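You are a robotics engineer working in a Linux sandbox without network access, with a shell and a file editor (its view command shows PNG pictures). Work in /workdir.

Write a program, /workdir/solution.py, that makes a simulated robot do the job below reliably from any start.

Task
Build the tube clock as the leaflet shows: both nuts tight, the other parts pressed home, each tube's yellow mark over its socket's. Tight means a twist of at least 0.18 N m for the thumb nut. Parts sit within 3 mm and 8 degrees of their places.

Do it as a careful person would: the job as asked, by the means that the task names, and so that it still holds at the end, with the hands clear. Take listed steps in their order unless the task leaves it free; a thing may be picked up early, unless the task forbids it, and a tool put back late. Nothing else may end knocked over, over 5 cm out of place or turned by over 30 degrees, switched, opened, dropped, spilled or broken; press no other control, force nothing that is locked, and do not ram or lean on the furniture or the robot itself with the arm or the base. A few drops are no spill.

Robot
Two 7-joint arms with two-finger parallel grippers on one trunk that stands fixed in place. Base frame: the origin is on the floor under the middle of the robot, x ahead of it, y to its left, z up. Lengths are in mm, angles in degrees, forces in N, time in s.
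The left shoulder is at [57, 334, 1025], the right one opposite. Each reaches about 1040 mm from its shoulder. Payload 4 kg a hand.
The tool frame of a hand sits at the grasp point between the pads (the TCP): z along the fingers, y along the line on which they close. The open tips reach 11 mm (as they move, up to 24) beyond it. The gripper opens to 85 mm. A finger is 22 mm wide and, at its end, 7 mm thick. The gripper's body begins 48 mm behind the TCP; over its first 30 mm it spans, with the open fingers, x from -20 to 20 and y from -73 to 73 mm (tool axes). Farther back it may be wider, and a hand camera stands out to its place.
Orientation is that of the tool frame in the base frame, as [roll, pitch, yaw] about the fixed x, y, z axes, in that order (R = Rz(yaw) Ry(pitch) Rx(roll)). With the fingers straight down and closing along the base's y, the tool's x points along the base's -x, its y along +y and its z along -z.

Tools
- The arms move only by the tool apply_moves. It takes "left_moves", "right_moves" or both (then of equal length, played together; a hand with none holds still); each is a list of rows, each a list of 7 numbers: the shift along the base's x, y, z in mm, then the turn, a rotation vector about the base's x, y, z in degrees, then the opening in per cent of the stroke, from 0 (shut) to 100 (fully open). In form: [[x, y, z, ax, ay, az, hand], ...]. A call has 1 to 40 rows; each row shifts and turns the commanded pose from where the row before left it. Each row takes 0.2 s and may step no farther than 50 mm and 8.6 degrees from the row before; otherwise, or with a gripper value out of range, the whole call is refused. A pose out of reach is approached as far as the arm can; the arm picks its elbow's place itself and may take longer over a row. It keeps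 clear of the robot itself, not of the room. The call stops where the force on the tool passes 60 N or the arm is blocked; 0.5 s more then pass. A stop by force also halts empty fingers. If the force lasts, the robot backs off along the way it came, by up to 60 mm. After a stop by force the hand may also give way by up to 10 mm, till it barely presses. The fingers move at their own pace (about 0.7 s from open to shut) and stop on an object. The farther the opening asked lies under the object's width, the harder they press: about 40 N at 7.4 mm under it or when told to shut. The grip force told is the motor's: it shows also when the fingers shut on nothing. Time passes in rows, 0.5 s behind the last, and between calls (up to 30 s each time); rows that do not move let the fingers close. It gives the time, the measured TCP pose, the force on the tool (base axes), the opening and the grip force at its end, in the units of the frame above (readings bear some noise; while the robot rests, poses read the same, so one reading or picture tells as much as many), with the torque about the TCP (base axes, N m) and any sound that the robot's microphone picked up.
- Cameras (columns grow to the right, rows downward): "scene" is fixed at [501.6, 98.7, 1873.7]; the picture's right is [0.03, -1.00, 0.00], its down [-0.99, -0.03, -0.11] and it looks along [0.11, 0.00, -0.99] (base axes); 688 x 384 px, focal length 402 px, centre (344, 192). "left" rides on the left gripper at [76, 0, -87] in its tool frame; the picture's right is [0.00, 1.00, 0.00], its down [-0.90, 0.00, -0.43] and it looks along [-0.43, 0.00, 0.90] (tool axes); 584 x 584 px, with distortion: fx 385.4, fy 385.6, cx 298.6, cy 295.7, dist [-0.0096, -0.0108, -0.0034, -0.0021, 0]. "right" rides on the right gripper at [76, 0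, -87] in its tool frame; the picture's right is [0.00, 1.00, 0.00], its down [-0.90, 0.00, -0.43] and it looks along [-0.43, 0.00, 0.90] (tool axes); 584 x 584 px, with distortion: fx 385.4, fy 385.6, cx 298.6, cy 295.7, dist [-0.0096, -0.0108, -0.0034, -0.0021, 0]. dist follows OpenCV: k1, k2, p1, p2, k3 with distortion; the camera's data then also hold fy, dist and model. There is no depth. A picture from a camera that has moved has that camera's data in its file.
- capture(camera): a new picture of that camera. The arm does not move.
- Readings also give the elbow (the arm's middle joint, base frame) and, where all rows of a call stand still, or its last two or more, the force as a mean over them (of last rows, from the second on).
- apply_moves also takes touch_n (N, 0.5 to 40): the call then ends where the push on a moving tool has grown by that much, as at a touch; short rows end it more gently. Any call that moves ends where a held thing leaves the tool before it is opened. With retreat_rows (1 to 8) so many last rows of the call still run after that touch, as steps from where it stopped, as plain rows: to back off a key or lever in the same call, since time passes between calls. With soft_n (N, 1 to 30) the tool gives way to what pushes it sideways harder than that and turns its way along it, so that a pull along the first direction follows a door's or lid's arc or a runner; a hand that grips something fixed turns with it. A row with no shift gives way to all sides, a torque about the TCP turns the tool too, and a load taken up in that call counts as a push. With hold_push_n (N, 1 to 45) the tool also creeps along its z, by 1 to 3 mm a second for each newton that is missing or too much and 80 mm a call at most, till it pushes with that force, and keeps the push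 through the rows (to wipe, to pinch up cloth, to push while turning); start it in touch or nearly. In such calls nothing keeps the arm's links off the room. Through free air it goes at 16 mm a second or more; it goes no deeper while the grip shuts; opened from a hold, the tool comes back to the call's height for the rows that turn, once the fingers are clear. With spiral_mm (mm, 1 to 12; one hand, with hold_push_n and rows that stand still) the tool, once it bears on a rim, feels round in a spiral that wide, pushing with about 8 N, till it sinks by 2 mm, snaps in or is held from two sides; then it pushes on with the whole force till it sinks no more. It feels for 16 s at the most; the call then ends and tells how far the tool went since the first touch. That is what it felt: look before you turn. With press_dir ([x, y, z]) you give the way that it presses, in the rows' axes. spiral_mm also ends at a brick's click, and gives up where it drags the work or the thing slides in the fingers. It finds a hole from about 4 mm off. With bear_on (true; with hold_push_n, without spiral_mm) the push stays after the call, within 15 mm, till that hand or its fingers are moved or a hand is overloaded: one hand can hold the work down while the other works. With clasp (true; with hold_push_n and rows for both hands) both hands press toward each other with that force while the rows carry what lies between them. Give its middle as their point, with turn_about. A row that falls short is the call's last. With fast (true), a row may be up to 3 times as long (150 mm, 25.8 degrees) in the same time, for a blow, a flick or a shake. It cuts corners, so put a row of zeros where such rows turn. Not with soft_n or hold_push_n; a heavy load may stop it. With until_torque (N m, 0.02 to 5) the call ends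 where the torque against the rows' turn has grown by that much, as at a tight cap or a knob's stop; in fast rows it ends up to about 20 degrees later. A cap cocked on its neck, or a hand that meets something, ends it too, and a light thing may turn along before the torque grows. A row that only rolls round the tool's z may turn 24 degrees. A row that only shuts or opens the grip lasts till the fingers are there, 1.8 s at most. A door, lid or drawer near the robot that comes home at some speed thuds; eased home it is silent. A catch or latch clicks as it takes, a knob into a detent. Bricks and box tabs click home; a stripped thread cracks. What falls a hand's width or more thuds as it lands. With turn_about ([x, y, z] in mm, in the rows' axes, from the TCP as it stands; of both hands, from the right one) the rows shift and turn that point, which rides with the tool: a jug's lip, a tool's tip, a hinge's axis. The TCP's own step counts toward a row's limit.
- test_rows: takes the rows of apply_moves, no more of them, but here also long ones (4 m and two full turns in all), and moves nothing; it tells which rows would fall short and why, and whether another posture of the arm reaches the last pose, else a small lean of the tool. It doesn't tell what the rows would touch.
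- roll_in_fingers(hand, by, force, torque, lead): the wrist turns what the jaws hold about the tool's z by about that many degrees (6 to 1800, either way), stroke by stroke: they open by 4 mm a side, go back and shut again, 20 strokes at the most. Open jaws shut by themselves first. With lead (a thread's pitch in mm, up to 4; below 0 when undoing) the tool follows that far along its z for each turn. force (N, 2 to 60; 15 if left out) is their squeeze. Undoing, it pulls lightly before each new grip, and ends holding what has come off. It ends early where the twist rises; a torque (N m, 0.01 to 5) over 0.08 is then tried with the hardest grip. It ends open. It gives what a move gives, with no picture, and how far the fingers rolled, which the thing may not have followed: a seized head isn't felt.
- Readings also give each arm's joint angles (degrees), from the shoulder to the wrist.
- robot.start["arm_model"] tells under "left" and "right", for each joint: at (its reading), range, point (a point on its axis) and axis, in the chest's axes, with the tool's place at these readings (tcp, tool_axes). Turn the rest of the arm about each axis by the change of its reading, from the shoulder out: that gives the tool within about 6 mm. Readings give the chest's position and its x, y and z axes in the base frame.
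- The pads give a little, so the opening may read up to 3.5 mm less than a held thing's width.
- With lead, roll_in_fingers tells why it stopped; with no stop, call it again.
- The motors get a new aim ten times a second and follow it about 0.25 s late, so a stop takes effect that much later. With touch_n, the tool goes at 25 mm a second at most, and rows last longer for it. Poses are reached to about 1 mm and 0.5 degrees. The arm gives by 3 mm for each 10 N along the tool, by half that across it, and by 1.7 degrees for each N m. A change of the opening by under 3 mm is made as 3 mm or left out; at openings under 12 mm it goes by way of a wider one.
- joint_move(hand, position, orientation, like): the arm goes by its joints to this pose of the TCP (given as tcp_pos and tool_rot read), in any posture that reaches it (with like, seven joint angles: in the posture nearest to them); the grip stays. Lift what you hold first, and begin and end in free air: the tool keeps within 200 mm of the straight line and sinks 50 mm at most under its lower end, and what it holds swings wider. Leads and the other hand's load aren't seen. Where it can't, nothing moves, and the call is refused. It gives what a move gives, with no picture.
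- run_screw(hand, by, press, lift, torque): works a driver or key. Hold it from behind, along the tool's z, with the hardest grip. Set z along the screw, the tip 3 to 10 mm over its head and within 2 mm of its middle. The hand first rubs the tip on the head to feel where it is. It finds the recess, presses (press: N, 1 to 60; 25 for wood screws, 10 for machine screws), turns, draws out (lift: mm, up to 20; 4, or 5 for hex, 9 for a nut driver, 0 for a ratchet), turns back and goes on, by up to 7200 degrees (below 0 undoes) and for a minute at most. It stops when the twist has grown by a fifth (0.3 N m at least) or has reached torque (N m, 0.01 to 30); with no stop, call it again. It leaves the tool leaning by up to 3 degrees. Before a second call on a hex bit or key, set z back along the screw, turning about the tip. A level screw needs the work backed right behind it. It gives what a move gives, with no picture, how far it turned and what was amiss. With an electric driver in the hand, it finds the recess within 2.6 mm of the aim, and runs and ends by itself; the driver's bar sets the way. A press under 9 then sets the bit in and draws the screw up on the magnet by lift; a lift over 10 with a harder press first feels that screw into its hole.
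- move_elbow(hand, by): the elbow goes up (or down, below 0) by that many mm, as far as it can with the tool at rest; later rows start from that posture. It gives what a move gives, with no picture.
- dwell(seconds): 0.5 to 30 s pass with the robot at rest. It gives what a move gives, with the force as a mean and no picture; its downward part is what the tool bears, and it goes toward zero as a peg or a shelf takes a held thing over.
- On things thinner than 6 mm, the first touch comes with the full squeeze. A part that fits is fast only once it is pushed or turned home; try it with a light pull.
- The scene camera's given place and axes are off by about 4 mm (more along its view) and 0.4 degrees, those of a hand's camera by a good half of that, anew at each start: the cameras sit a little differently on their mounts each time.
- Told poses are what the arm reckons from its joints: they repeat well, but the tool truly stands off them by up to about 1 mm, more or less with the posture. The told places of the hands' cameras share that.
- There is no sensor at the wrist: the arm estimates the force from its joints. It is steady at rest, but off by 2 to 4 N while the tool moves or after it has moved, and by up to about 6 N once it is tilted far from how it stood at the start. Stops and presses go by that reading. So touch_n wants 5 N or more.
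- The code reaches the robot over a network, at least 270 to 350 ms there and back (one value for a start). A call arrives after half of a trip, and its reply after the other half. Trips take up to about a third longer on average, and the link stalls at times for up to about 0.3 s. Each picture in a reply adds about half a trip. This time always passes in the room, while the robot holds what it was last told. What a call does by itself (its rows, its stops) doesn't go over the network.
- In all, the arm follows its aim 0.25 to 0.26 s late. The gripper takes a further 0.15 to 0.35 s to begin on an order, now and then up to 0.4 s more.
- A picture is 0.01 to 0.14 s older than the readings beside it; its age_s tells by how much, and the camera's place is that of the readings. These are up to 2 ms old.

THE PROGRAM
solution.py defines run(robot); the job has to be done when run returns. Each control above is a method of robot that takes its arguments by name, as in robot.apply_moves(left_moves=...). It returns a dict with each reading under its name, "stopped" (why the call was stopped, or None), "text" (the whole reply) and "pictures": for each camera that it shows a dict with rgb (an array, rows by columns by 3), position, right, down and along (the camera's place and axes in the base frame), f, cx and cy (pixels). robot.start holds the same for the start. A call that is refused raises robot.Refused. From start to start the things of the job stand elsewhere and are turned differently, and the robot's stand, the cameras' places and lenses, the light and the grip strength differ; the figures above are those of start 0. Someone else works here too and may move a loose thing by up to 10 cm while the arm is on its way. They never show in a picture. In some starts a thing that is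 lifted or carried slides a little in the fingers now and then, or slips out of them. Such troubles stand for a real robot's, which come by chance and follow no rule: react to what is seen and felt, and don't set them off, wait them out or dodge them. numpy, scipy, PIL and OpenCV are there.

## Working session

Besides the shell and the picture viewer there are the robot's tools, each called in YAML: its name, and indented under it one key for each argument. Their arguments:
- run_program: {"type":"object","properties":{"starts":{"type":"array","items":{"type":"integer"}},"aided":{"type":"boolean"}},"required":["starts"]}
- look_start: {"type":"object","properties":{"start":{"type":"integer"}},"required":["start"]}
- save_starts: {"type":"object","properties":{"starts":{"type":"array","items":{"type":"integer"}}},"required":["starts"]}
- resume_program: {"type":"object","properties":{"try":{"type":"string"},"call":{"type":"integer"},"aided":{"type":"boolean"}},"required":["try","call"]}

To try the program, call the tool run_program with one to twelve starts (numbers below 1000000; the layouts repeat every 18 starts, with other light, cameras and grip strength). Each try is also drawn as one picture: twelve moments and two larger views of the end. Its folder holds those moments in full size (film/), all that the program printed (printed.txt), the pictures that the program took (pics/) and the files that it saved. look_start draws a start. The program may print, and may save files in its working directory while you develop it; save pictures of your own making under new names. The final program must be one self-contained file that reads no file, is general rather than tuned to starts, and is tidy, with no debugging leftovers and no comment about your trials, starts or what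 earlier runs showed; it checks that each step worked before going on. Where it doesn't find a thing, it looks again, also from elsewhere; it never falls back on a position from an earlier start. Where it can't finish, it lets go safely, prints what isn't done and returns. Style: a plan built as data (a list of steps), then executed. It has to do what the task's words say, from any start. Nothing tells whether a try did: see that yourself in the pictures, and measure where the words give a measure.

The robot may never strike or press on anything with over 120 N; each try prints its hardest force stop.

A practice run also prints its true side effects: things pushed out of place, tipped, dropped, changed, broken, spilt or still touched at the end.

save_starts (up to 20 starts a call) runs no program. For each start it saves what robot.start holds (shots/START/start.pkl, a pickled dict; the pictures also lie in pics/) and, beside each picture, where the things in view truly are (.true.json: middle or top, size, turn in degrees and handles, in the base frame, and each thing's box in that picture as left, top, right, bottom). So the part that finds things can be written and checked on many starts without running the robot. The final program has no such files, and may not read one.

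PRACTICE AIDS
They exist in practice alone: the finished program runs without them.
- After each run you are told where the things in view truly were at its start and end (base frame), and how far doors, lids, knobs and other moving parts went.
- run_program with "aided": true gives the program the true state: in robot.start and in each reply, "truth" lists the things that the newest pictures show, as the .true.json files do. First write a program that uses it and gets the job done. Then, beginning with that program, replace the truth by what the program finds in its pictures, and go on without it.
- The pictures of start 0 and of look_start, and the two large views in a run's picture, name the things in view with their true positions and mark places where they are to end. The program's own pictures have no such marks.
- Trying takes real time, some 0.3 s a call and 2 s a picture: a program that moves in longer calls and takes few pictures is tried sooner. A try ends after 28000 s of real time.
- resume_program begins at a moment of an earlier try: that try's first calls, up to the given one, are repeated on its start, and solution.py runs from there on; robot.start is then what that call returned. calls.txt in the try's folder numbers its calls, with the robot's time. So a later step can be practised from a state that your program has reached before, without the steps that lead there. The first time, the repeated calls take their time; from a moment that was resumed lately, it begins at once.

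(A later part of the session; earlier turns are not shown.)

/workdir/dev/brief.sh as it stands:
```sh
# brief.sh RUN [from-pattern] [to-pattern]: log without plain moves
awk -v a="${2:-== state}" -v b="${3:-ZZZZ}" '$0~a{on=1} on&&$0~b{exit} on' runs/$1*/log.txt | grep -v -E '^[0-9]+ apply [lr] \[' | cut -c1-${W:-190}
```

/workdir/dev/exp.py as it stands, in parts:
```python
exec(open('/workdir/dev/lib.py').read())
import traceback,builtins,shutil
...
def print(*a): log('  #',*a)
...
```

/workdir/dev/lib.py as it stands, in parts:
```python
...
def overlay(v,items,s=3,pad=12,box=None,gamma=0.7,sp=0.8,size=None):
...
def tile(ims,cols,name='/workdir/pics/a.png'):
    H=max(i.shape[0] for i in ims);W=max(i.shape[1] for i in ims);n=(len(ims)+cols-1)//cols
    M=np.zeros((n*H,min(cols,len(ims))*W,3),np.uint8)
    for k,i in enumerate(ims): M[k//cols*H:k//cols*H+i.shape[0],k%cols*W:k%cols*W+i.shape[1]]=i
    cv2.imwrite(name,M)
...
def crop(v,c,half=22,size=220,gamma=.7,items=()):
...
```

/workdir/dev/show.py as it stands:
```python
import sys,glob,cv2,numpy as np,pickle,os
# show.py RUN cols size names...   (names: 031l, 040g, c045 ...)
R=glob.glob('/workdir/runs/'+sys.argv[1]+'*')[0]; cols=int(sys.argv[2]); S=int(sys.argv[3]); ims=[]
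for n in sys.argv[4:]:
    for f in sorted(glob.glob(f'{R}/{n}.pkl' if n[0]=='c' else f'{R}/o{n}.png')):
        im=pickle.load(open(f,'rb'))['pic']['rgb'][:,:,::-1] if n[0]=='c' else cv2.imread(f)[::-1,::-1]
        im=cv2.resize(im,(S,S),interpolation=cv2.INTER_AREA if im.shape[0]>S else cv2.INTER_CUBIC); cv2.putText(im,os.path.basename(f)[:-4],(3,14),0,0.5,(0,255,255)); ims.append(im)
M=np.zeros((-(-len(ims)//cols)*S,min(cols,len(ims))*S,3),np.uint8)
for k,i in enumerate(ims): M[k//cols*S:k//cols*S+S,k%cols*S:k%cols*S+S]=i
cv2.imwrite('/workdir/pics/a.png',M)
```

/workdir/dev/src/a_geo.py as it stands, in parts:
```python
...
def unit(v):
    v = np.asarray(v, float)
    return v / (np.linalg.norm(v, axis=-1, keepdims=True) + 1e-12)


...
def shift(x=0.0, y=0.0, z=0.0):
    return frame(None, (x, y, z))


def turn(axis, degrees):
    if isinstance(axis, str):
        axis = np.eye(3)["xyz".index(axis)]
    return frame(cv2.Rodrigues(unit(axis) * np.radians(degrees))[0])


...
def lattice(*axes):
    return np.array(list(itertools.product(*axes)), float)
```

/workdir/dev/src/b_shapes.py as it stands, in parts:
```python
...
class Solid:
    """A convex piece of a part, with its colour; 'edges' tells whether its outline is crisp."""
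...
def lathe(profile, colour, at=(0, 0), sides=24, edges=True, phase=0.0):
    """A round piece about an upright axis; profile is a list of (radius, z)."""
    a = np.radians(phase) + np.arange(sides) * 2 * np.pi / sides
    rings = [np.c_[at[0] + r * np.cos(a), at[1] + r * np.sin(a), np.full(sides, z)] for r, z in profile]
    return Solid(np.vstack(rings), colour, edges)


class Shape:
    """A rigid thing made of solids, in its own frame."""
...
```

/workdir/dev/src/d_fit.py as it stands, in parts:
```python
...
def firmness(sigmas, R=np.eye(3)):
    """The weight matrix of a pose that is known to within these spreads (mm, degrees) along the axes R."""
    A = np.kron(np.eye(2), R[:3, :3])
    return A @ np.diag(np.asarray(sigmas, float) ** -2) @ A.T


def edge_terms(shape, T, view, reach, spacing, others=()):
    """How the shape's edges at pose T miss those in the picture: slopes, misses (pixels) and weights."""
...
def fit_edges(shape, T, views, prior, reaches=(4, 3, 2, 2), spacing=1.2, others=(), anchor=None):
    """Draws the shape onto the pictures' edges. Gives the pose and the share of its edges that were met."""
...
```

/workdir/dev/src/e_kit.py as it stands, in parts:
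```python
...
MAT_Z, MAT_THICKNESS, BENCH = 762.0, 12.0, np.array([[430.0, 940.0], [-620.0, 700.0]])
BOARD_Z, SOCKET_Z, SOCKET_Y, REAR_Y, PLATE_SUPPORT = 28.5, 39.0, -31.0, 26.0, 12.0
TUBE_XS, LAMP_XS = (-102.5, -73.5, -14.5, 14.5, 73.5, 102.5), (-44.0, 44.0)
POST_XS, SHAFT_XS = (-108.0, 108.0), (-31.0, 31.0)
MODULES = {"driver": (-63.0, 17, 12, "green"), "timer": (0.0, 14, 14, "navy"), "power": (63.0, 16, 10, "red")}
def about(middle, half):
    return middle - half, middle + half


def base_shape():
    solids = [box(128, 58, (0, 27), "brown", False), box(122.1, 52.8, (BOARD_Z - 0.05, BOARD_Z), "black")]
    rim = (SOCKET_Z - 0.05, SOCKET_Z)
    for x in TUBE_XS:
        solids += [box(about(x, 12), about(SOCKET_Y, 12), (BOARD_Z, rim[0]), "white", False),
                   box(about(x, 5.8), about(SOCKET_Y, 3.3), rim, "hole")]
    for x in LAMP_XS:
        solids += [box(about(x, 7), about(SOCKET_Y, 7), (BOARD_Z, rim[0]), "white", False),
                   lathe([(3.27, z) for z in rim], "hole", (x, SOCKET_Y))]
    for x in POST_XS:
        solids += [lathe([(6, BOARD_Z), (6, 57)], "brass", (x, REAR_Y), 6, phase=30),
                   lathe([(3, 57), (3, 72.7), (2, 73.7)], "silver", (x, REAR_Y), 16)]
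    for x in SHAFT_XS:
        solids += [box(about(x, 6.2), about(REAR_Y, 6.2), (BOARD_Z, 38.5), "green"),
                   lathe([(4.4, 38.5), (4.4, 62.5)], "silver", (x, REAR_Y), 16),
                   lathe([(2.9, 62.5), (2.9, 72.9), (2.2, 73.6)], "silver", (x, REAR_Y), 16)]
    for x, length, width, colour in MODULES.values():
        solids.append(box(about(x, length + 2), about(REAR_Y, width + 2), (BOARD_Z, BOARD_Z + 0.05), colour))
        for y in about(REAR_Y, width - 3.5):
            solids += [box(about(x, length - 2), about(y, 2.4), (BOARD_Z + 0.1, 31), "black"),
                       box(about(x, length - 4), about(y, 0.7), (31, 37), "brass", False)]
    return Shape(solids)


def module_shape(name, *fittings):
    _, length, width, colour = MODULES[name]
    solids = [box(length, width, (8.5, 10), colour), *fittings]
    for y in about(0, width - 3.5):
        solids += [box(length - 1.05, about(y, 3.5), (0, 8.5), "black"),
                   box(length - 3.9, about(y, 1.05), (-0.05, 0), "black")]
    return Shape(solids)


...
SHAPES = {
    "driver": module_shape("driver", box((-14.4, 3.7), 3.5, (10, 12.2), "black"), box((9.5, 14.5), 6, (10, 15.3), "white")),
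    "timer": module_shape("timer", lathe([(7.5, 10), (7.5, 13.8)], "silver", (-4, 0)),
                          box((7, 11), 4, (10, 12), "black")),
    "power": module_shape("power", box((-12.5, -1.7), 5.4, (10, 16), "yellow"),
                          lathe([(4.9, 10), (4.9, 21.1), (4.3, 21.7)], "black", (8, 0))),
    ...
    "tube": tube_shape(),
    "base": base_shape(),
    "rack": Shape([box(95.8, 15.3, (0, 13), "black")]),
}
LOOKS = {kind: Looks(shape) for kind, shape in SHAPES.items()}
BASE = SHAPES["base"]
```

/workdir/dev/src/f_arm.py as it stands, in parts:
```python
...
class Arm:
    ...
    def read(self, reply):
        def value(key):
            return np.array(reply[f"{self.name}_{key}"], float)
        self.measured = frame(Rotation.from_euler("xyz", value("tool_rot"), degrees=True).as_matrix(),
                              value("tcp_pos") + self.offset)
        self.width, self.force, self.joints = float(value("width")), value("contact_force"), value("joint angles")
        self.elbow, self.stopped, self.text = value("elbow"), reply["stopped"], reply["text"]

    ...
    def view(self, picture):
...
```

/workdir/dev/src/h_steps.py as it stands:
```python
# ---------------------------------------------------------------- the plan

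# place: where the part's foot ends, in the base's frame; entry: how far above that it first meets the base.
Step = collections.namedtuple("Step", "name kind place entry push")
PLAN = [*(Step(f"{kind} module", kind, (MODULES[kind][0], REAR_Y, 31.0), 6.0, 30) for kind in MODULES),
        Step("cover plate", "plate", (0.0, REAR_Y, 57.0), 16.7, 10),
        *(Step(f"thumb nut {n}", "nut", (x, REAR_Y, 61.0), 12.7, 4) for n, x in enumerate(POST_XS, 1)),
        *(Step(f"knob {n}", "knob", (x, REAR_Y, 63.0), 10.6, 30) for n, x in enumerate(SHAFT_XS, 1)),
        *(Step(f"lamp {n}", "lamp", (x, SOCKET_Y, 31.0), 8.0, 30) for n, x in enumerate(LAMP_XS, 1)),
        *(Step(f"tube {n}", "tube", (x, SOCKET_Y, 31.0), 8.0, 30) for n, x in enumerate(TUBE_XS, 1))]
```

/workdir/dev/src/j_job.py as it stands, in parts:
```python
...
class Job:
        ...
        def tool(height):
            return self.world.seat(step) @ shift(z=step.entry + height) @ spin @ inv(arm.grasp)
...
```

```bash
cd /workdir; cat >> dev/lib.py <<'E'
def run_views(R,ns=None,state=None):
    """views of a run, with the mounts of its state file"""
    R=glob.glob('/workdir/runs/'+R+'*')[0]; st=pickle.load(open(state or sorted(glob.glob(R+'/s[0-9]*.pk'))[0],'rb')); arms={}
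    for d in st['arms']:
        a=Arm.__new__(Arm); a.__dict__.update(d); arms[a.name]=a
    V={}
    for n in ns or [int(f[-7:-4]) for f in sorted(glob.glob(R+'/c[0-9]*.pkl'))]:
        p=pickle.load(open(R+'/c%03d.pkl'%n,'rb')); a=arms[p['hand']]; a.width=p['w']; V[n]=a.view(p['pic']); V[n].truth=p['truth']; V[n].hand=p['hand']; V[n].width=p['w']
    return V
E
python - <<'E'
exec(open('/workdir/dev/lib.py').read())
V=run_views('015',[82,101,171,199,220,240,265,294])
B=shift(663.3,0.3,762)@turn('z',-90)
ims=[]
for n,x in ((101,-14.5),(101,44),(171,73.5),(199,14.5),(220,-14.5),(240,-73.5),(265,14.5),(294,-73.5)):
    ims.append(crop(V[n],put(B,(x,-31,36)),24,400,0.9,[(BASE,B)]))
tile(ims,4)
E
```

```text
(no output)
```

View /workdir/pics/a.png

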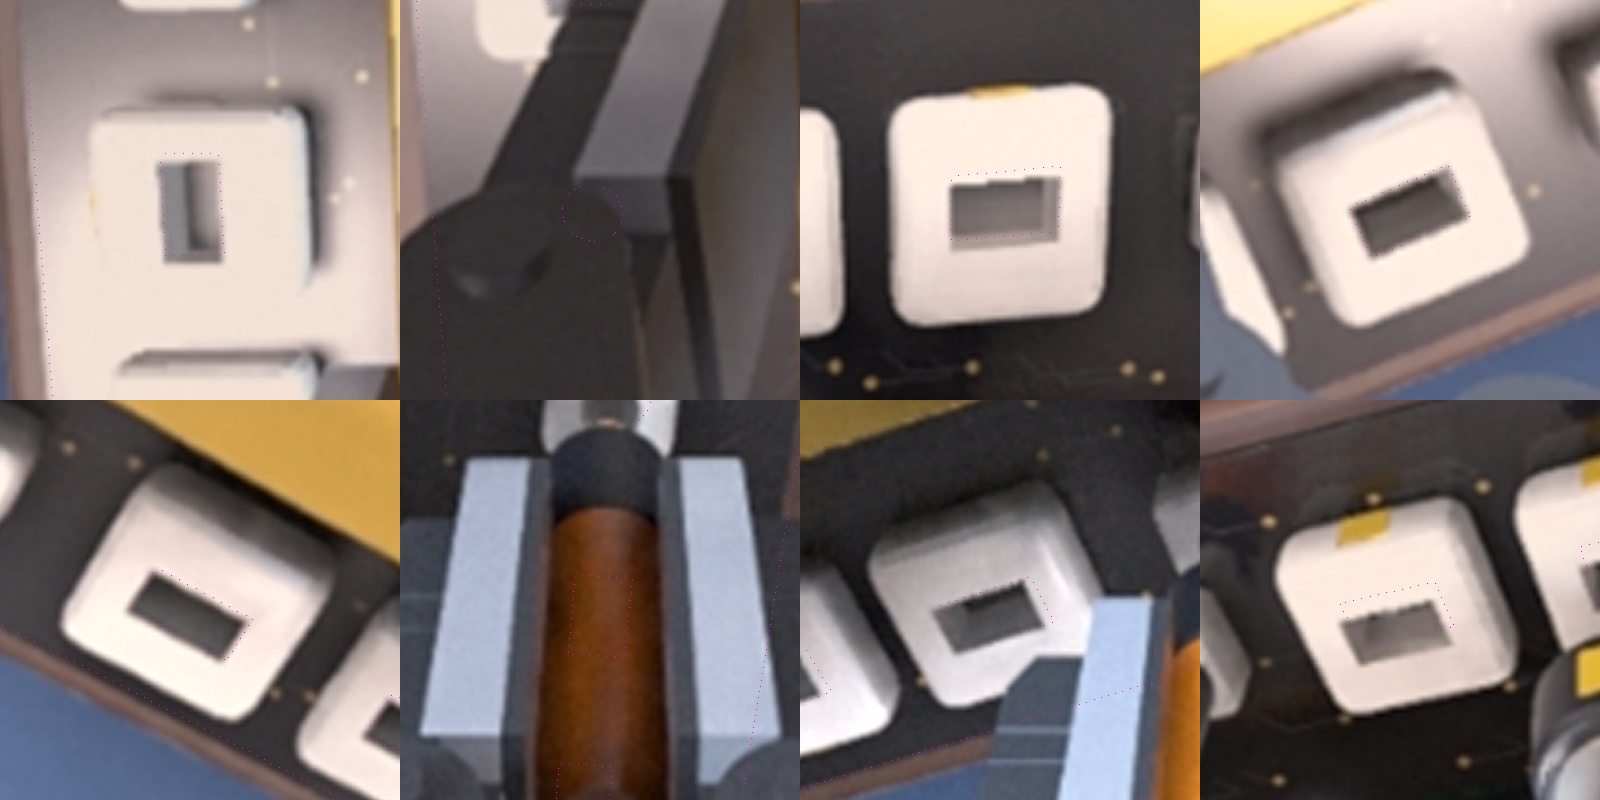

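```bash
cd /workdir; cat > dev/t_base1.py <<'E'
exec(open('/workdir/dev/lib.py').read())
def cushion(x,y,half,top,r,colour):
    dirs=unit(np.array([d for d in lattice((-1,-.42,0,.42,1),(-1,-.42,0,.42,1),(0,.42,1)) if np.abs(d).max()==1]))
    pts=np.sign(dirs+1e-9)*(half-r,half-r,0)+dirs*r+(x,y,top-r)
    pts=np.vstack([(lattice((-1,1),(-1,1),(0,))[:,None]*(half-r)+dirs*r).reshape(-1,3)+(x,y,top-r)])
    return Solid(np.vstack([pts,pts*(1,1,0)+(0,0,BOARD_Z)]),colour)
def build(p):
    S=[]; rim=(p['top']-0.05,p['top'])
    for x in TUBE_XS: S+=[cushion(x,p['y'],p['h'],rim[0],p['r'],'white'),box(about(x,p['a']),about(p['y'],p['b']),rim,'hole')]
    for x in LAMP_XS: S+=[cushion(x,p['y'],p['h2'],rim[0],p['r2'],'white'),lathe([(p['c'],z) for z in rim],'hole',(x,p['y']))]
    return Shape(S)
par=dict(top=39,y=-31,h=12,r=3,a=5.8,b=3.3,h2=7,r2=2,c=3.27)
V=run_views('015',[82,101,144,171,199,218,220,238,240,263,265,294,298]); V.update(run_views('013',[41,43,61]))
B=shift(663.3,0.3,762)@turn('z',-90)
for r in (1.5,2,2.5,3,3.5,4):
  for h in (11.6,12,12.3):
    p=dict(par,r=r,h=h,r2=min(r,3),h2=h-5); sh=build(p); out=[]
    for n,v in V.items():
        T,met=fit_edges(sh,B,[v],firmness([3,3,.02,.005,.005,1]),(6,4,3,2,2),0.8)
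        out.append(met)
    print(r,h,np.mean(out).round(3),end=' | ')
  print()
E
time python dev/t_base1.py
```

```text
1.5 11.6 0.453 | 1.5 12 0.364 | 1.5 12.3 0.315 | 
2 11.6 0.495 | 2 12 0.389 | 2 12.3 0.334 | 
2.5 11.6 0.522 | 2.5 12 0.424 | 2.5 12.3 0.353 | 
3 11.6 0.527 | 3 12 0.465 | 3 12.3 0.387 | 
3.5 11.6 0.492 | 3.5 12 0.485 | 3.5 12.3 0.451 | 
4 11.6 0.409 | 4 12 0.489 | 4 12.3 0.488 | 
real	0m12.358s
user	0m12.342s
sys	0m0.276s
```

```bash
cd /workdir; cat > dev/t_base2.py <<'E'
src=open('/workdir/dev/t_base1.py').read().split('for r in (1.5')[0]; exec(src)
def score(p):
    sh=build(p); out=[]
    for n,v in V.items():
        T,met=fit_edges(sh,P[n],[v],firmness([3,3,.02,.005,.005,1]),(3,2,2),0.8)
        _,m,w=edge_terms(sh,T,v,2,0.8); out.append(np.mean(w*np.exp(-0.5*(m/0.6)**2)))
    return np.mean(out)
par.update(r=3,h=11.6,h2=6.6,r2=2.5)
sh=build(par); P={n:fit_edges(sh,B,[v],firmness([3,3,.02,.005,.005,1]),(6,4,3,2,2),0.8)[0] for n,v in V.items()}
best_=score(par)
for st in (0.3,0.15,0.08):
    for k in ('h','r','h2','r2','a','b','c','top'):
        for d in (st,-st):
            while True:
                q=dict(par); q[k]+=d; s=score(q)
                if s>best_: par,best_=q,s
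                else: break
    print({k:round(v,2) for k,v in par.items()},round(best_,3))
sh=build(par)
for n,v in V.items():
    T,met=fit_edges(sh,B,[v],firmness([3,3,.02,.005,.005,1]),(6,4,3,2,2),0.8)
    T2,met2=fit_edges(sh,B,[v],firmness([3,3,3,.005,.005,1]),(6,4,3,2,2),0.8)
    print(n,v.hand,'yaw %4.0f'%np.degrees(np.arctan2(v.tool[1,0],v.tool[0,0])),gap(B,T)[[0,1,5]],round(met,2),gap(B,T2)[[0,1,2,5]],round(met2,2))
E
time python dev/t_base2.py
```

```text
{'top': 39.9, 'y': -31, 'h': 11.6, 'r': 2.7, 'a': 5.8, 'b': 3.3, 'h2': 7.2, 'r2': 1.9, 'c': 3.27} 0.584
{'top': 40.35, 'y': -31, 'h': 11.45, 'r': 2.7, 'a': 5.8, 'b': 3.3, 'h2': 7.05, 'r2': 1.9, 'c': 3.27} 0.633
{'top': 40.27, 'y': -31, 'h': 11.45, 'r': 2.7, 'a': 5.8, 'b': 3.3, 'h2': 6.97, 'r2': 1.82, 'c': 3.19} 0.636
82 right yaw   90 [ 0.03 -0.84 -0.08] 0.7 [ 0.08 -0.82  0.13 -0.08] 0.7
101 right yaw   90 [ 0.17 -0.57  0.04] 0.66 [ 0.31 -0.64  0.46  0.02] 0.67
144 left yaw -175 [ 0.66 -0.2   0.05] 0.88 [ 0.69 -0.29 -0.31  0.05] 0.9
171 right yaw  175 [ 1.18 -0.29 -0.2 ] 0.85 [ 1.14 -0.38  0.27 -0.21] 0.86
199 right yaw  -25 [ 0.54  0.04 -0.39] 0.72 [ 0.7   0.08  0.3  -0.39] 0.71
218 right yaw   35 [ 0.42  0.03 -0.38] 0.66 [ 0.49  0.01  0.11 -0.38] 0.67
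220 right yaw   35 [ 0.32  0.02 -0.41] 0.79 [ 0.49  0.01  0.24 -0.41] 0.79
238 left yaw  -85 [ 0.44  0.78 -0.35] 0.7 [ 0.42  0.83 -0.28 -0.35] 0.7
240 left yaw  -85 [ 0.75  0.84 -0.34] 0.66 [ 0.74  0.91 -0.37 -0.34] 0.67
263 left yaw  -21 [ 0.49  0.33 -0.39] 0.62 [ 0.29  0.4  -0.44 -0.4 ] 0.67
265 left yaw  -20 [ 0.49  0.49 -0.4 ] 0.63 [ 0.31  0.55 -0.38 -0.41] 0.66
294 right yaw  164 [ 1.17 -1.09 -0.38] 0.64 [ 0.84 -0.77  0.54 -0.35] 0.64
298 right yaw  166 [ 1.35 -1.01 -0.42] 0.61 [ 1.02 -0.7   0.47 -0.37] 0.62
41 left yaw   90 [-0.02 -0.31 -0.06] 0.69 [ 0.04 -0.24  0.16 -0.07] 0.68
43 left yaw   91 [-0.38 -0.21 -0.06] 0.65 [-0.37 -0.2   0.03 -0.06] 0.64
61 right yaw  -90 [ 0.13 -0.42 -0.08] 0.71 [ 0.24 -0.46  0.29 -0.07] 0.72
real	0m33.612s
user	0m33.595s
sys	0m0.280s
```

```bash
cd /workdir; cat > dev/t_base3.py <<'E'
src=open('/workdir/dev/t_base1.py').read().split('for r in (1.5')[0]; exec(src)
par.update({'top': 40.25,'h': 11.45, 'r': 2.7,'h2': 7, 'r2': 1.85, 'c': 3.2})
V=run_views('015',[82,84,99,101,103,105]); V.update(run_views('013',[24,26,41,43,61,63]) if 0 else run_views('013',[41,43,61,63]))
SK=build(par); P={n:fit_edges(SK,B,[v],firmness([3,3,.02,.005,.005,1]),(6,4,3,2,2),0.8)[0] for n,v in V.items()}
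def rear(p):
    S=[];Y=p['Y'];Z=p['Z']
    for x in POST_XS: S+=[lathe([(p['pr'],Z),(p['pr'],p['pt'])],'brass',(x,Y),6,phase=30),lathe([(p['sr'],p['pt']),(p['sr'],p['st']-1),(p['sr']-1,p['st'])],'silver',(x,Y),16)]
    for x in SHAFT_XS: S+=[box(about(x,p['bh']),about(Y,p['bh']),(Z,p['bt']),'green'),lathe([(p['ur'],p['bt']),(p['ur'],p['ut'])],'silver',(x,Y),16),lathe([(p['fr'],p['ut']),(p['fr'],p['ft']-.7),(p['fr']-.7,p['ft'])],'silver',(x,Y),16)]
    for x,length,width,colour in MODULES.values():
        S.append(box(about(x,length+p['m']),about(Y,width+p['m']),(Z,Z+.05),colour))
        for y in about(Y,width-3.5): S+=[box(about(x,length-p['hl']),about(y,p['hw']),(Z+.1,p['ht']),'black')]
    return Shape(S)
q0=dict(Y=26,Z=29.75,pr=6,pt=58.25,sr=3,st=75,bh=6.2,bt=39.75,ur=4.4,ut=63.75,fr=2.9,ft=74.85,m=2,hl=2,hw=2.4,ht=32.25)
def score(p):
    sh=rear(p); out=[]
    for n,v in V.items():
        _,m,w=edge_terms(sh,P[n],v,2,0.7); out.append(np.mean(w*np.exp(-0.5*(m/0.7)**2)))
    return np.mean(out)
best_=score(q0); print(best_)
for st in (0.3,0.15):
    for k in q0:
        for d in (st,-st):
            while True:
                q=dict(q0); q[k]+=d; s=score(q)
                if s>best_: q0,best_=q,s
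                else: break
    print({k:round(v,2) for k,v in q0.items()},round(best_,3))
sh=rear(q0)
tile([overlay(V[n],[(sh,P[n]),(SK,P[n])],box=b,s=800/(b[2]-b[0])) for n,b in ((41,(100,0,500,400)),(61,(100,0,500,400)),(82,(100,0,500,400)),(99,(100,0,500,400)))],2)
E
time python dev/t_base3.py
```

```text
nan
{'Y': 26, 'Z': 29.75, 'pr': 6, 'pt': 58.25, 'sr': 3, 'st': 75, 'bh': 6.2, 'bt': 39.75, 'ur': 4.4, 'ut': 63.75, 'fr': 2.9, 'ft': 74.85, 'm': 2, 'hl': 2, 'hw': 2.4, 'ht': 32.25} nan
{'Y': 26, 'Z': 29.75, 'pr': 6, 'pt': 58.25, 'sr': 3, 'st': 75, 'bh': 6.2, 'bt': 39.75, 'ur': 4.4, 'ut': 63.75, 'fr': 2.9, 'ft': 74.85, 'm': 2, 'hl': 2, 'hw': 2.4, 'ht': 32.25} nan
numpy/_core/fromnumeric.py:3860: RuntimeWarning: Mean of empty slice.
  return _methods._mean(a, axis=axis, dtype=dtype,
numpy/_core/_methods.py:144: RuntimeWarning: invalid value encountered in scalar divide
  ret = ret.dtype.type(ret / rcount)

real	0m9.111s
user	0m9.055s
sys	0m0.362s
```

View /workdir/pics/a.png

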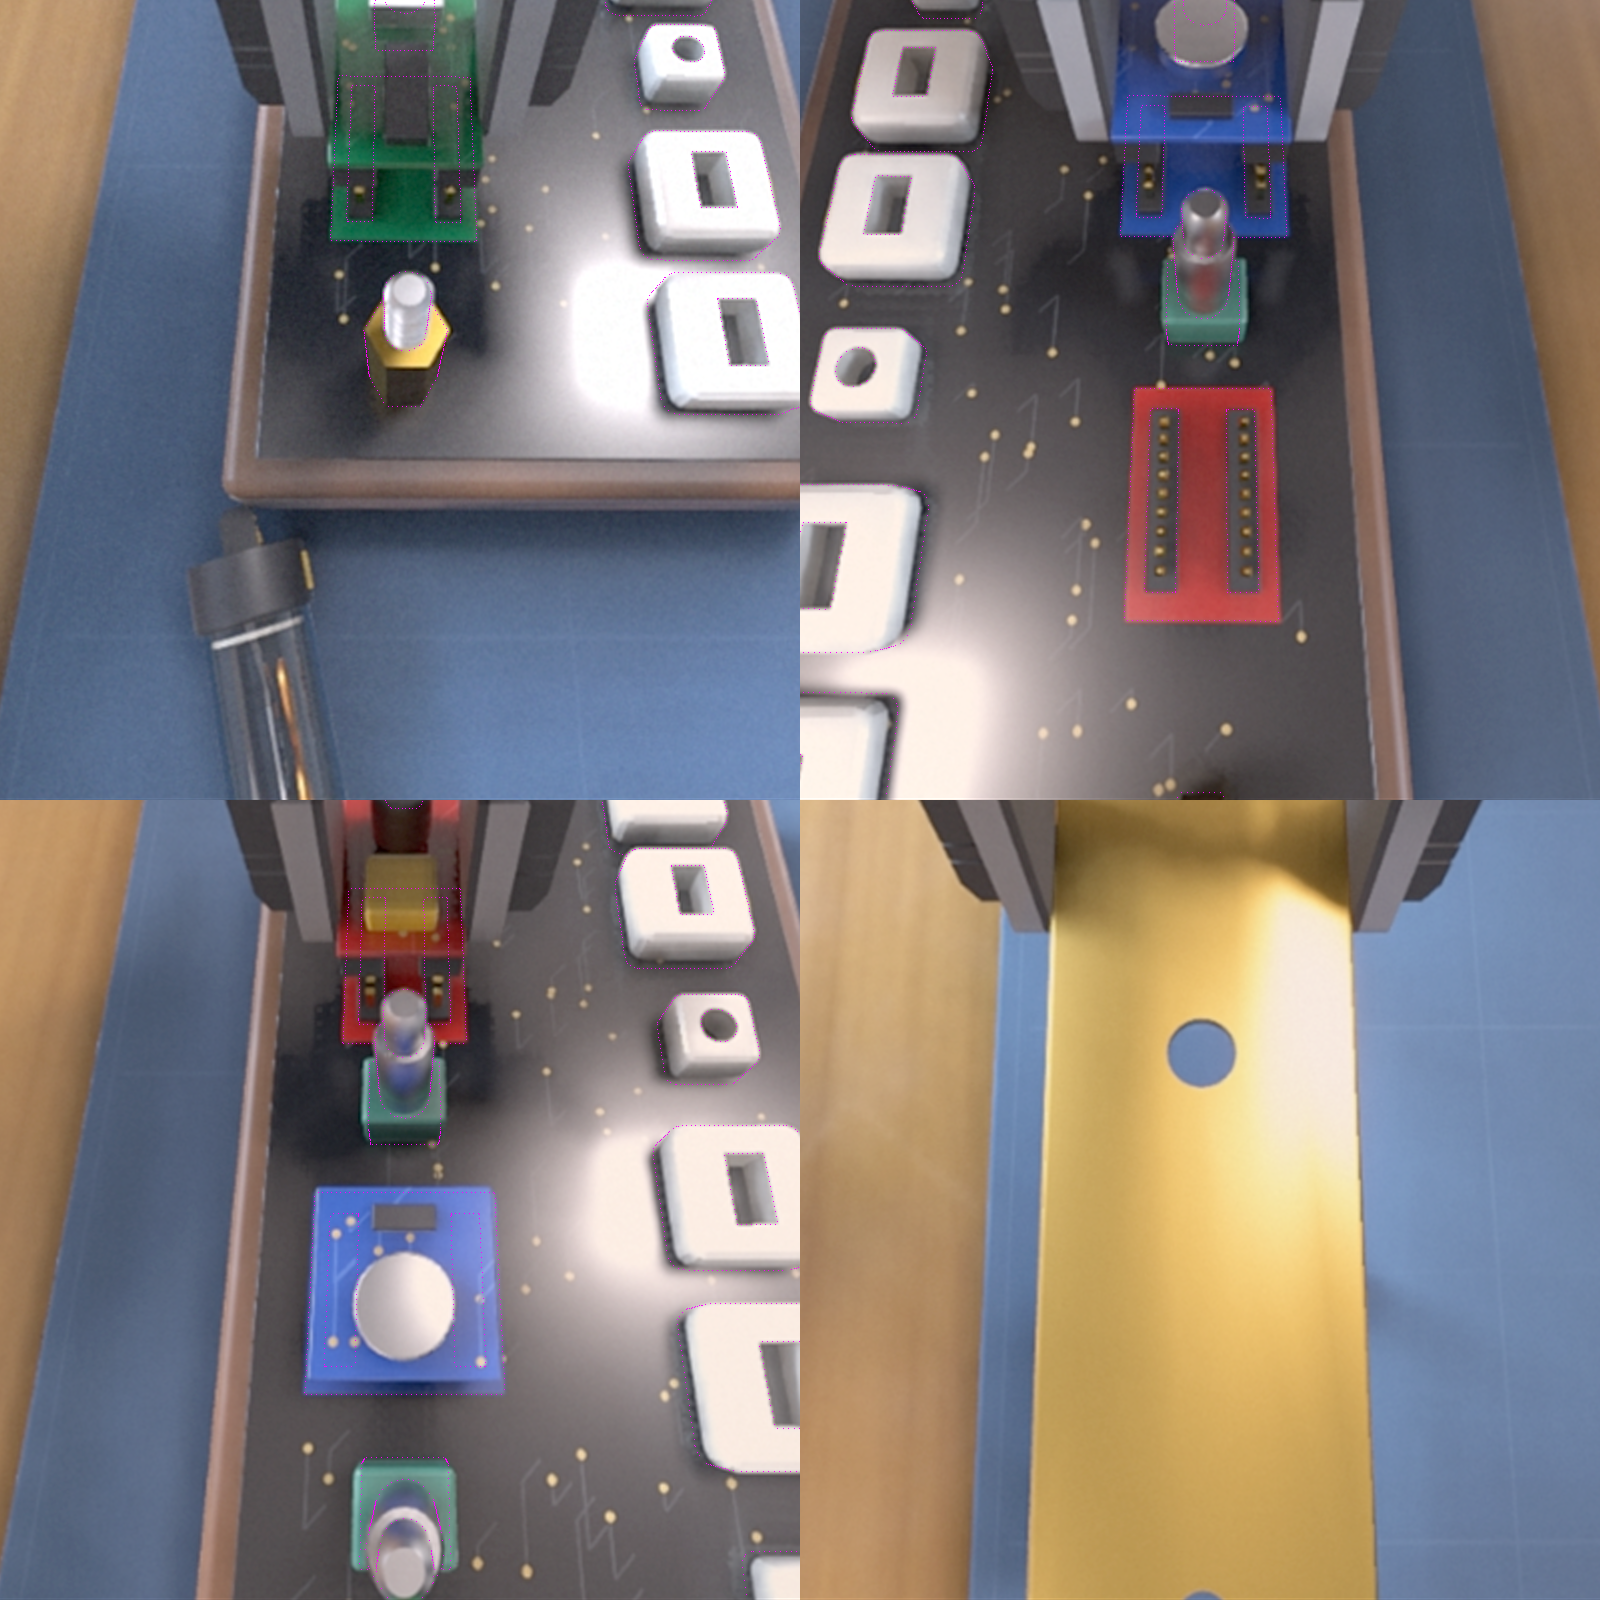

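```bash
cd /workdir; sed -i 's/\[82,84,99,101,103,105\]/[82,84,101,103,105]/' dev/t_base3.py; python dev/t_base3.py 2>&1 | tail -3
cat > dev/t_base4.py <<'E'
src=open('/workdir/dev/t_base2.py').read().split('def score')[0]; exec(src)
def cushion(x,y,half,top,r,colour,bot=0):
    dirs=unit(np.array([d for d in lattice(*[(-1,-.42,0,.42,1)]*3) if np.abs(d).max()==1]))
    c=lattice(about(x,half-r),about(y,half-r),(bot+r,top-r))
    return Solid((c[:,None]+dirs*r).reshape(-1,3),colour)
def build(p):
    S=[]; rim=(p['top']-0.05,p['top'])
    for x in TUBE_XS: S+=[cushion(x,p['y'],p['h'],rim[0],p['r'],'white',p['bot']),box(about(x,p['a']),about(p['y'],p['b']),rim,'hole')]
    for x in LAMP_XS: S+=[cushion(x,p['y'],p['h2'],rim[0],p['r2'],'white',p['bot']),lathe([(p['c'],z) for z in rim],'hole',(x,p['y']))]
    return Shape(S)
par.update({'top': 40.25,'h': 11.6, 'r': 2.7,'h2': 7, 'r2': 1.85, 'c': 3.2,'bot':30})
def score(p):
    sh=build(p); out=[]
    for n,v in V.items():
        _,m,w=edge_terms(sh,P[n],v,2,0.8); out.append(np.mean(w*np.exp(-0.5*(m/0.6)**2)))
    return np.mean(out)
for st in (0.2,0.1):
    sh=build(par); P={n:fit_edges(sh,B,[v],firmness([3,3,.02,.005,.005,1]),(6,4,3,2,2),0.8)[0] for n,v in V.items()}
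    best_=score(par)
    for k in ('h','r','h2','r2','bot','a','b','c'):
        for d in (st,-st):
            while True:
                q=dict(par); q[k]+=d; s=score(q)
                if s>best_: par,best_=q,s
                else: break
    print({k:round(v,2) for k,v in par.items()},round(best_,3))
E
time python dev/t_base4.py
```

```text
    tile([overlay(V[n],[(sh,P[n]),(SK,P[n])],box=b,s=800/(b[2]-b[0])) for n,b in ((41,(100,0,500,400)),(61,(100,0,500,400)),(82,(100,0,500,400)),(99,(100,0,500,400)))],2)
                  ~^^^
KeyError: 99
{'top': 40.25, 'y': -31, 'h': 11.4, 'r': 2.7, 'a': 5.8, 'b': 3.3, 'h2': 7, 'r2': 2.05, 'c': 3.2, 'bot': 30.2} 0.77
{'top': 40.25, 'y': -31, 'h': 11.4, 'r': 2.6, 'a': 5.7, 'b': 3.3, 'h2': 7, 'r2': 1.85, 'c': 3.2, 'bot': 30.3} 0.781
real	0m12.417s
user	0m12.462s
sys	0m0.216s
```

```bash
cd /workdir; sed -i '$d' dev/t_base3.py; python dev/t_base3.py 2>&1 | tail -3
```

```text
0.3033982365456038
{'Y': 26, 'Z': 30.05, 'pr': 6, 'pt': 58.55, 'sr': 3, 'st': 74.7, 'bh': 6.5, 'bt': 41.55, 'ur': 4.4, 'ut': 64.05, 'fr': 2.9, 'ft': 74.85, 'm': 2, 'hl': 2, 'hw': 2.4, 'ht': 32.25} 0.319
{'Y': 26, 'Z': 30.05, 'pr': 6, 'pt': 58.7, 'sr': 3, 'st': 74.7, 'bh': 6.2, 'bt': 42.0, 'ur': 4.55, 'ut': 64.05, 'fr': 2.9, 'ft': 74.85, 'm': 2, 'hl': 2, 'hw': 2.4, 'ht': 32.1} 0.325
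```

```bash
cd /workdir; awk '/state 90/{on=1} /state 115/{exit} on' runs/015_start14/log.txt | cut -c1-170 | tail -32; awk '/state 159/{on=1} /state 188/{exit} on' runs/015_start14/log.txt | cut -c1-250 | tail -22
```

```text
  pick 0.4 right tilt 15 w 48 gape 16.0 flaw 0.0 0s
95 apply r [716.4, -274.1, 814.9] F [0.7, -0.1, -1.5] w 64.3 0 J [-26, 51, 9, 69, 85] t 204
96 apply r touch_n=8 [717.0, -274.2, 790.5] F [1.6, -1.3, -0.4] M [0.35, 0.18, 0.27] w 64.3 0 J [-26, 52, 10, 66, 86] t 206
97 apply r [717.1, -274.1, 790.6] F [1.8, -1.3, -0.3] w 48.0 26 J [-26, 52, 10, 66, 86] t 208
98 apply r [716.8, -273.9, 820.8] F [0.3, -0.5, -3.9] w 48.0 27 J [-26, 50, 9, 69, 85] t 209
  grasp 99 [-0.3  0.1 -0.1  0.  -0.3 -0.1] 0.87 err [ 0.7 -0.5 -0.5] tilt 0/1
  move seat
100 apply r [690.3, -5.2, 869.8] F [0.4, -0.8, -2.8] w 48.0 27 J [-25, 41, 8, 72, 64] t 214
  grasp 101 [ 0.2 -0.1 -0.3 -0.1  0.2 -0.1] 0.8 err [-0.  -1.  -0.3] tilt 1/1
  base 101 [-1.3 -0.4 -2.4 -0.2  0.2  0.2] 0.91 [663.1  -0.3 762.6]
102 apply r [689.9, -4.9, 854.8] F [1.0, -0.3, -2.7] w 48.0 27 J [-25, 41, 8, 71, 64] t 216
  grasp 103 [ 0.1 -0.  -0.  -0.   0.1 -0. ] 0.84 err [ 0.3 -1.4  0.4] tilt 1/1
  base 103 [ 0.1 -0.5 -0.3 -0.2  0.1  0. ] 0.91 [663.1  -0.7 762.3]
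104 apply r [689.1, -5.2, 854.8] F [0.6, -0.1, -2.1] w 48.0 27 J [-24, 41, 8, 72, 64] t 218
  grasp 105 [ 0.  -0.  -0.1 -0.1 -0.  -0. ] 0.87 err [ 0.5 -0.5  0.1] tilt 1/0
  base 105 [ 0.2  0.3  0.2 -0.2  0.1  0.1] 0.93 [663.3  -0.4 762.5]
106 apply r [688.3, -4.3, 854.3] F [0.7, 0.3, -2.8] w 48.0 26 J [-24, 41, 8, 72, 63] t 220
  grasp 107 [-0.   0.  -0.  -0.1  0.  -0. ] 0.87 err [-0.3 -0.5 -0.3] tilt 1/0
  base 107 [-0.2  0.2  0.2 -0.1  0.   0. ] 0.91 [663.1  -0.2 762.7]
108 apply r [689.6, -4.0, 855.2] F [-0.4, -0.6, -2.5] w 48.0 27 J [-25, 40, 8, 72, 64] t 221
  grasp 109 [ 0.   0.   0.  -0.1  0.  -0. ] 0.87 err [-0.1 -0.6  0.1] tilt 1/0
  base 109 [-0.1 -0.3 -0.1 -0.1  0.   0. ] 0.93 [663.   -0.5 762.6]
110 apply r touch_n=7 [689.9, -4.2, 836.4] F [-0.4, -0.3, -0.9] M [0.1, -0.1, 0.13] w 48.0 26 J [-24, 41, 8, 70, 64] t 228
    > stopped in row 23 (right hand): TOUCH
  # touch [-0.24 -0.37 -0.85 -0.24  0.13 -0.27]
111 apply r hold_push_n=10 press_dir=[0, 0, -1] [690.0, -4.2, 836.3] F [-4.7, -2.9, 8.6] M [0.16, -0.07, 0.1] w 48.0 27 J [-24, 42, 8, 70, 64] t 230
  # pushed [-0.43 -0.42 -0.76 -0.44  0.42 -0.19]
  grasp 112 [-0.1 -0.  -0.1  0.1 -0.7  0.1] 0.82 err [ 0.4 -1.6  0.8] tilt 0/0
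  base 112 [ 0.3 -0.2  0.6 -0.1 -0.   0. ] 0.84 [663.3  -0.7 763.2]
  # seen [-0.15 -0.47 -0.29  0.13  0.31 -0.15]
113 apply r [690.0, -4.3, 836.3] F [-0.3, -0.6, -1.3] w 55.7 0 J [-24, 42, 8, 69, 64] t 233
114 apply r [689.3, -3.7, 872.3] F [0.4, -0.1, -0.2] w 55.7 0 J [-24, 38, 8, 75, 64] t 236
176 apply r touch_n=5 [688.3, -107.6, 858.5] F [1.2, 0.3, -0.4] M [-0.02, 0.11, 0.22] w 25.3 27 J [-28, 47, 26, 76, 144] t 581
    > stopped in row 13 (right hand): TOUCH
  # touch [ 0.25 -0.49 -6.04 -0.07  0.33 -0.01]
178 roll_ r by=1800 lead=1.0 torque=0.3 force=20 [688.7, -108.0, 856.1] F [0.1, -0.9, -0.8] M [0.18, -0.15, 0.11] w 38.4 0 J [28, 47, -24, 77, -144] t 648
    > fingers rolled: 1030.0
    > strokes: 6
  # rolled [  0.29  -0.54  -3.62   1.43  -0.34 -49.49] None
180 roll_ r by=1800 lead=1.0 torque=0.3 force=20 [688.5, -107.5, 854.5] F [1.6, 0.1, -0.9] M [-0.05, 0.09, 0.12] w 38.4 0 J [31, 47, -26, 77, -164] t 709
    > fingers rolled: 740.0
    > strokes: 5
  # rolled [  0.37  -0.68  -2.03   1.19  -0.39 -29.09] None
182 roll_ r by=1800 lead=1.0 torque=0.3 force=20 [688.9, -107.6, 853.0] F [1.3, 0.1, -0.1] M [-0.08, 0.15, 0.06] w 38.4 0 J [30, 46, -26, 78, -162] t 769
    > fingers rolled: 590.0
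    > strokes: 6
  # rolled [  0.15  -0.64  -0.52   1.05  -0.71 -30.69] None
184 roll_ r by=1800 lead=1.0 torque=0.3 force=20 [687.9, -107.8, 853.1] F [1.6, 0.5, 0.1] M [-0.13, 0.15, 0.09] w 38.4 0 J [3, 47, -2, 74, -30] t 818
    > fingers rolled: 209.0
    > strokes: 5
    > stopped: the twist at the wrist rose to the torque asked for
  # rolled [   2.73   -0.38   -0.6     3.22   -0.79 -173.08] the twist at the wrist rose to the torque asked for
186 apply r [687.9, -107.8, 853.1] F [1.6, 0.5, 0.1] w 35.5 0 J [3, 47, -2, 74, -30] t 820
187 apply r [688.3, -107.5, 898.5] F [1.5, -0.9, -0.7] w 35.5 0 J [3, 42, -2, 80, -31] t 822
```

```bash
cd /workdir; cp -r dev/src dev/src_old1; python - <<'E'
import re
def sub(f,a,b,n=1):
    s=open(f).read(); assert a in s,(f,a); open(f,'w').write(s.replace(a,b) if n==0 else s.replace(a,b,n))
f='dev/src/e_kit.py'; s=open(f).read()
s=s.replace("= 28.5, 39.0, -31.0, 26.0, 12.0","= 30.0, 40.2, -31.0, 26.0, 12.0")
a=s.index("def base_shape"); b=s.index("def module_shape")
s=s[:a]+'''def socket_shape(x, half, radius):
    middles = lattice(about(x, half - radius), about(SOCKET_Y, half - radius), (BOARD_Z + radius, SOCKET_Z - 0.05 - radius))
    return Solid((middles[:, None] + radius * unit(lattice(*[(-1, 0, 1)] * 3))).reshape(-1, 3), "white")


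def base_shape():
    solids = [box(128, 58, (0, 28.4), "brown", False), box(122.1, 52.8, (28.4, BOARD_Z), "black", False)]
    rim = (SOCKET_Z - 0.05, SOCKET_Z)
    for x in TUBE_XS:
        solids += [socket_shape(x, 11.45, 2.4), box(about(x, 5.75), about(SOCKET_Y, 3.3), rim, "hole")]
    for x in LAMP_XS:
        solids += [socket_shape(x, 7, 1.7), lathe([(3.2, z) for z in rim], "hole", (x, SOCKET_Y))]
    for x in POST_XS:
        solids += [lathe([(6, BOARD_Z), (6, 58.3)], "brass", (x, REAR_Y), 6, phase=30),
                   lathe([(3, 58.3), (3, 74), (2, 75)], "silver", (x, REAR_Y), 16)]
    for x in SHAFT_XS:
        solids += [box(about(x, 6.2), about(REAR_Y, 6.2), (BOARD_Z, 42), "green"),
                   lathe([(4.5, 42), (4.5, 64)], "silver", (x, REAR_Y), 16),
                   lathe([(2.9, 64), (2.9, 74.2), (2.2, 74.9)], "silver", (x, REAR_Y), 16)]
    for x, length, width, colour in MODULES.values():
        solids.append(box(about(x, length + 2), about(REAR_Y, width + 2), (BOARD_Z, BOARD_Z + 0.05), colour))
        for y in about(REAR_Y, width - 3.5):
            solids += [box(about(x, length - 2), about(y, 2.4), (BOARD_Z + 0.1, 32.2), "black"),
                       box(about(x, length - 4), about(y, 0.7), (32.2, 38.2), "brass", False)]
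    return Shape(solids)


'''+s[b:]
s=s.replace('''    "base": base_shape(),\n''','')
s=s.replace('''BASE = SHAPES["base"]\n''','''BASE = base_shape()\n''')
open(f,'w').write(s)
open('dev/src/h_steps.py','w').write('''# ---------------------------------------------------------------- the plan

# fit: how the part is fixed; place: where its foot ends, in the base's frame;
# entry: how far above that it meets the base if it is off centre; catch: how far above that if it is not.
Step = collections.namedtuple("Step", "name kind fit place entry catch")
PLAN = [*(Step(f"{kind} module", kind, "press", (MODULES[kind][0], REAR_Y, 32.2), 6.0, 1.8) for kind in MODULES),
        Step("cover plate", "plate", "lay", (0.0, REAR_Y, 58.3), 16.7, 0.0),
        *(Step(f"thumb nut {n}", "nut", "screw", (x, REAR_Y, 62.3), 12.7, 6.0) for n, x in enumerate(POST_XS, 1)),
        *(Step(f"knob {n}", "knob", "press", (x, REAR_Y, 64.2), 10.7, 2.5) for n, x in enumerate(SHAFT_XS, 1)),
        *(Step(f"lamp {n}", "lamp", "press", (x, SOCKET_Y, 32.2), 8.0, 2.0) for n, x in enumerate(LAMP_XS, 1)),
        *(Step(f"tube {n}", "tube", "press", (x, SOCKET_Y, 32.2), 8.0, 2.0) for n, x in enumerate(TUBE_XS, 1))]

''')
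E
grep -n -E "touch \[|pushed|seen|heard" runs/015_start14/log.txt | tail -14; bash dev/brief.sh 015 'state 271' | cut -c1-170
```

```text
239:  # pushed [-2.95 -3.98  7.85 -0.57  0.77 -0.16]
242:  # seen [ 0.58 -2.02  8.77  1.95 -2.84 -0.16]
268:  # touch [ 0.14 -0.57  1.06 -0.94 -0.3   0.09]
270:    > heard: snap
271:  # pushed [ 0.09 -0.69  2.96 -0.96 -0.    0.1 ]
274:  # seen [-0.07 -1.4   3.62 -0.54 -0.06  0.03]
305:  # touch [-0.08  0.64 -0.44 -0.04  0.   -0.24]
307:    > heard: snap
308:  # pushed [-0.89  1.01  3.07  0.16  0.25 -0.24]
311:  # seen [ 0.8   0.36  2.06  0.18  1.08 -0.22]
358:  # touch [ 1.76 -0.99 -2.02 -0.37 -0.71 -0.73]
360:    > heard: snap
361:  # pushed [-1.18 -0.15  4.31 -0.34  0.21 -0.59]
364:  # seen [-0.79 -0.49  0.06 -0.16  2.1  -2.65]
== state 271 tube 1
  pick 4.2 left tilt 1 w 20.2 gape 16.0 flaw 0.0 0s
  pick 4.2 right tilt 1 w 20.2 gape 16.0 flaw 0.2 0s
  pick 4.4 left tilt 16 w 20.2 gape 16.0 flaw 0.0 0s
  pick 12.8 left tilt 6 w 18.0 gape 16.0 flaw 0.2 2s
  pick inf 0s
  pick 8.0 left tilt 3 w 18.0 gape 16.0 flaw 0.0 2s
  locate 273 tube 8 [ 0.4  0.1  0.5 -1.   0.4  0.2] 1.08 err [-0.5  0.6  0.4] tilt 91/90 1s
  pick 4.2 left tilt 0 w 20.2 gape 16.0 flaw 0.0 0s
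  locate 275 tube 8 [-0.1  0.1  0.5  1.  -0.1 -0.1] 1.05 err [-0.5  0.6  1.1] tilt 91/90 1s
  pick 4.2 left tilt 0 w 20.2 gape 16.0 flaw 0.0 0s
277 apply l touch_n=8 [684.5, 236.6, 789.0] F [-0.2, 0.3, 2.2] M [0.03, -0.07, 0.02] w 36.8 0 J [6, 61, -5, 61, -14] t 984
  grasp 280 [-0.   0.2 -0.4  2.6  0.6 -1.4] 0.73 err [0.5 0.7 1. ] tilt 91/89
  move pass
  grasp 282 [-0.   0.1  0.2  5.5  0.1 -0.2] 0.85 err [-0.   0.8  0.8] tilt 43/41
286 apply r touch_n=8 [574.6, 31.6, 886.6] F [-1.0, -2.4, -0.1] M [0.43, -0.1, -0.06] w 34.6 0 J [-10, 70, -43, 66, -7] t 1003
  grasp 292 [ 1.3 -0.5 -3.1  0.6 -0.7 -0.2] 0.8 err [ 1.9 -1.7  1.3] tilt 42/42
  move seat
  grasp 294 [ 0.5 -0.1 -0.5  0.4  0.8  0.8] 0.57 err [-2.3 -0.   2.8] tilt 1/1
  base 294 [-0.4 -1.5  1.7 -0.1 -0.2  0. ] 0.6 [663.3  -0.5 764.3]
  grasp 296 [ 0.  -0.2  0.7  0.4  0.7  0.7] 0.56 err [-0.7 -0.6  1.5] tilt 0/1
  base 296 [ 0.7 -0.1 -0.2 -0.1 -0.3 -0. ] 0.57 [664.   -0.6 764.1]
  grasp 298 [-0.1 -0.1  0.2  0.2  0.1  0.3] 0.55 err [-0.5 -0.8  1.2] tilt 1/1
  base 298 [-0.1  0.  -0.   0.1 -0.3 -0.1] 0.63 [663.9  -0.6 764.1]
  grasp 300 [-0.1  0.1  0.1 -0.3 -0.  -0.5] 0.61 err [-0.5 -0.3  1. ] tilt 1/0
  base 300 [ 0.5 -0.1 -0.   0.  -0.3 -0. ] 0.61 [664.4  -0.7 764.1]
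301 apply r touch_n=7 [627.9, 103.7, 855.0] F [0.4, 0.2, -0.3] M [-0.15, -0.05, 0.22] w 18.9 27 J [-13, 48, 26, 65, 113] t 1031
    > stopped in row 14 (right hand): TOUCH
  # touch [ 1.76 -0.99 -2.02 -0.37 -0.71 -0.73]
302 apply r hold_push_n=30 press_dir=[0, 0, -1] [629.9, 102.9, 848.6] F [-5.0, -7.4, 23.1] M [-0.34, -0.01, 0.27] w 18.9 26 J [-12, 50, 27, 64, 112] t 1033
    > heard: snap
  # pushed [-1.18 -0.15  4.31 -0.34  0.21 -0.59]
  grasp 303 [-0.6  0.3 -4.3 -1.  -2.  -1.9] 0.47 err [-1.2 -0.5  0.4] tilt 1/3
  base 303 [-0.   0.1 -0.1  0.1 -0.2  0.1] 0.63 [664.4  -0.6 764. ]
  # seen [-0.79 -0.49  0.06 -0.16  2.1  -2.65]
```

```bash
cd /workdir; bash dev/brief.sh 015 'state 226' 'state 271' | grep -E "locate|grasp|pick" | cut -c1-120; python dev/show.py 015 5 330 228l 230l 235g 238g 240g 250l 260g 265g c285 292g
```

```text
  pick 0.0 left tilt 0 w 11.2 gape 16.0 flaw 0.0 0s
  pick 0.0 left tilt 0 w 11.2 gape 16.0 flaw 0.0 0s
  locate 229 lamp 8 [ 1.3 -0.5  9.3  0.1  0.1 -7.9] 0.7 err [ 1.5 -0.6  8.8] tilt 0/0 0s
  pick 0.1 left tilt 0 w 11.2 gape 16.0 flaw 0.0 0s
  locate 231 lamp 8 [-0.4  0.2 -7.5 -0.8 -0.9  2.3] 0.85 err [ 0.6 -0.1  1.3] tilt 0/1 0s
  pick 0.1 left tilt 1 w 11.2 gape 16.0 flaw 0.0 0s
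  grasp 236 [-1.1 -0.2  1.7  0.   0.8  0. ] 0.78 err [-0.4  1.  -0.8] tilt 0/2
  grasp 238 [-0.7  0.2  2.4 -0.2  1.9  0. ] 0.61 err [-0.5  3.1 -3.7] tilt 2/2
  grasp 240 [-0.3  0.1 -0.5 -0.2 -1.1 -0. ] 0.81 err [ 0.5  2.1 -3. ] tilt 3/1
  grasp 243 [-0.3  0.1  0.2 -0.1  0.5 -0. ] 0.81 err [-0.2  3.2 -3.1] tilt 4/0
  pick 0.0 left tilt 0 w 11.2 gape 16.0 flaw 0.0 0s
  locate 248 lamp 8 [-0.8  0.8  9.6  0.1  0.6  2.7] 0.57 err [-0.4  0.6  8.9] tilt 0/0 0s
  locate 252 lamp 135 [ 0.7 -1.9 -6.8 -1.9 -0.7 -0.8] 0.72 err [-0.  -0.3  2. ] tilt 0/2 0s
  pick 0.0 left tilt 2 w 11.2 gape 16.0 flaw 0.0 0s
  locate 254 lamp 8 [  0.4   0.2   6.7   2.3   0.3 -16.2] 0.66 err [ 0.7 -1.2  8.7] tilt 0/0 0s
  pick 0.0 left tilt 0 w 11.2 gape 16.0 flaw 0.0 0s
  locate 256 lamp 8 [ 0.   0.2 -6.9 -0.6 -0.3 -3. ] 0.73 err [ 0.6 -0.7  1.8] tilt 0/0 0s
  pick 0.1 left tilt 0 w 11.2 gape 16.0 flaw 0.0 0s
  grasp 261 [-0.6  0.2  2.2 -0.3  0.  -0. ] 0.59 err [ 0.4  0.5 -0.2] tilt 0/1
  grasp 263 [-0.5  0.1  1.7 -0.3  1.4  0. ] 0.6 err [-0.6  0.9 -1.6] tilt 1/1
  grasp 265 [-0.3 -0.1  0.1  0.1 -0.3 -0. ] 0.82 err [-1.   0.3 -1.3] tilt 2/0
  grasp 268 [-1.3 -0.2 -1.2  0.3  0.7 -0. ] 0.81 err [-1.3  1.5 -2.6] tilt 2/1
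```

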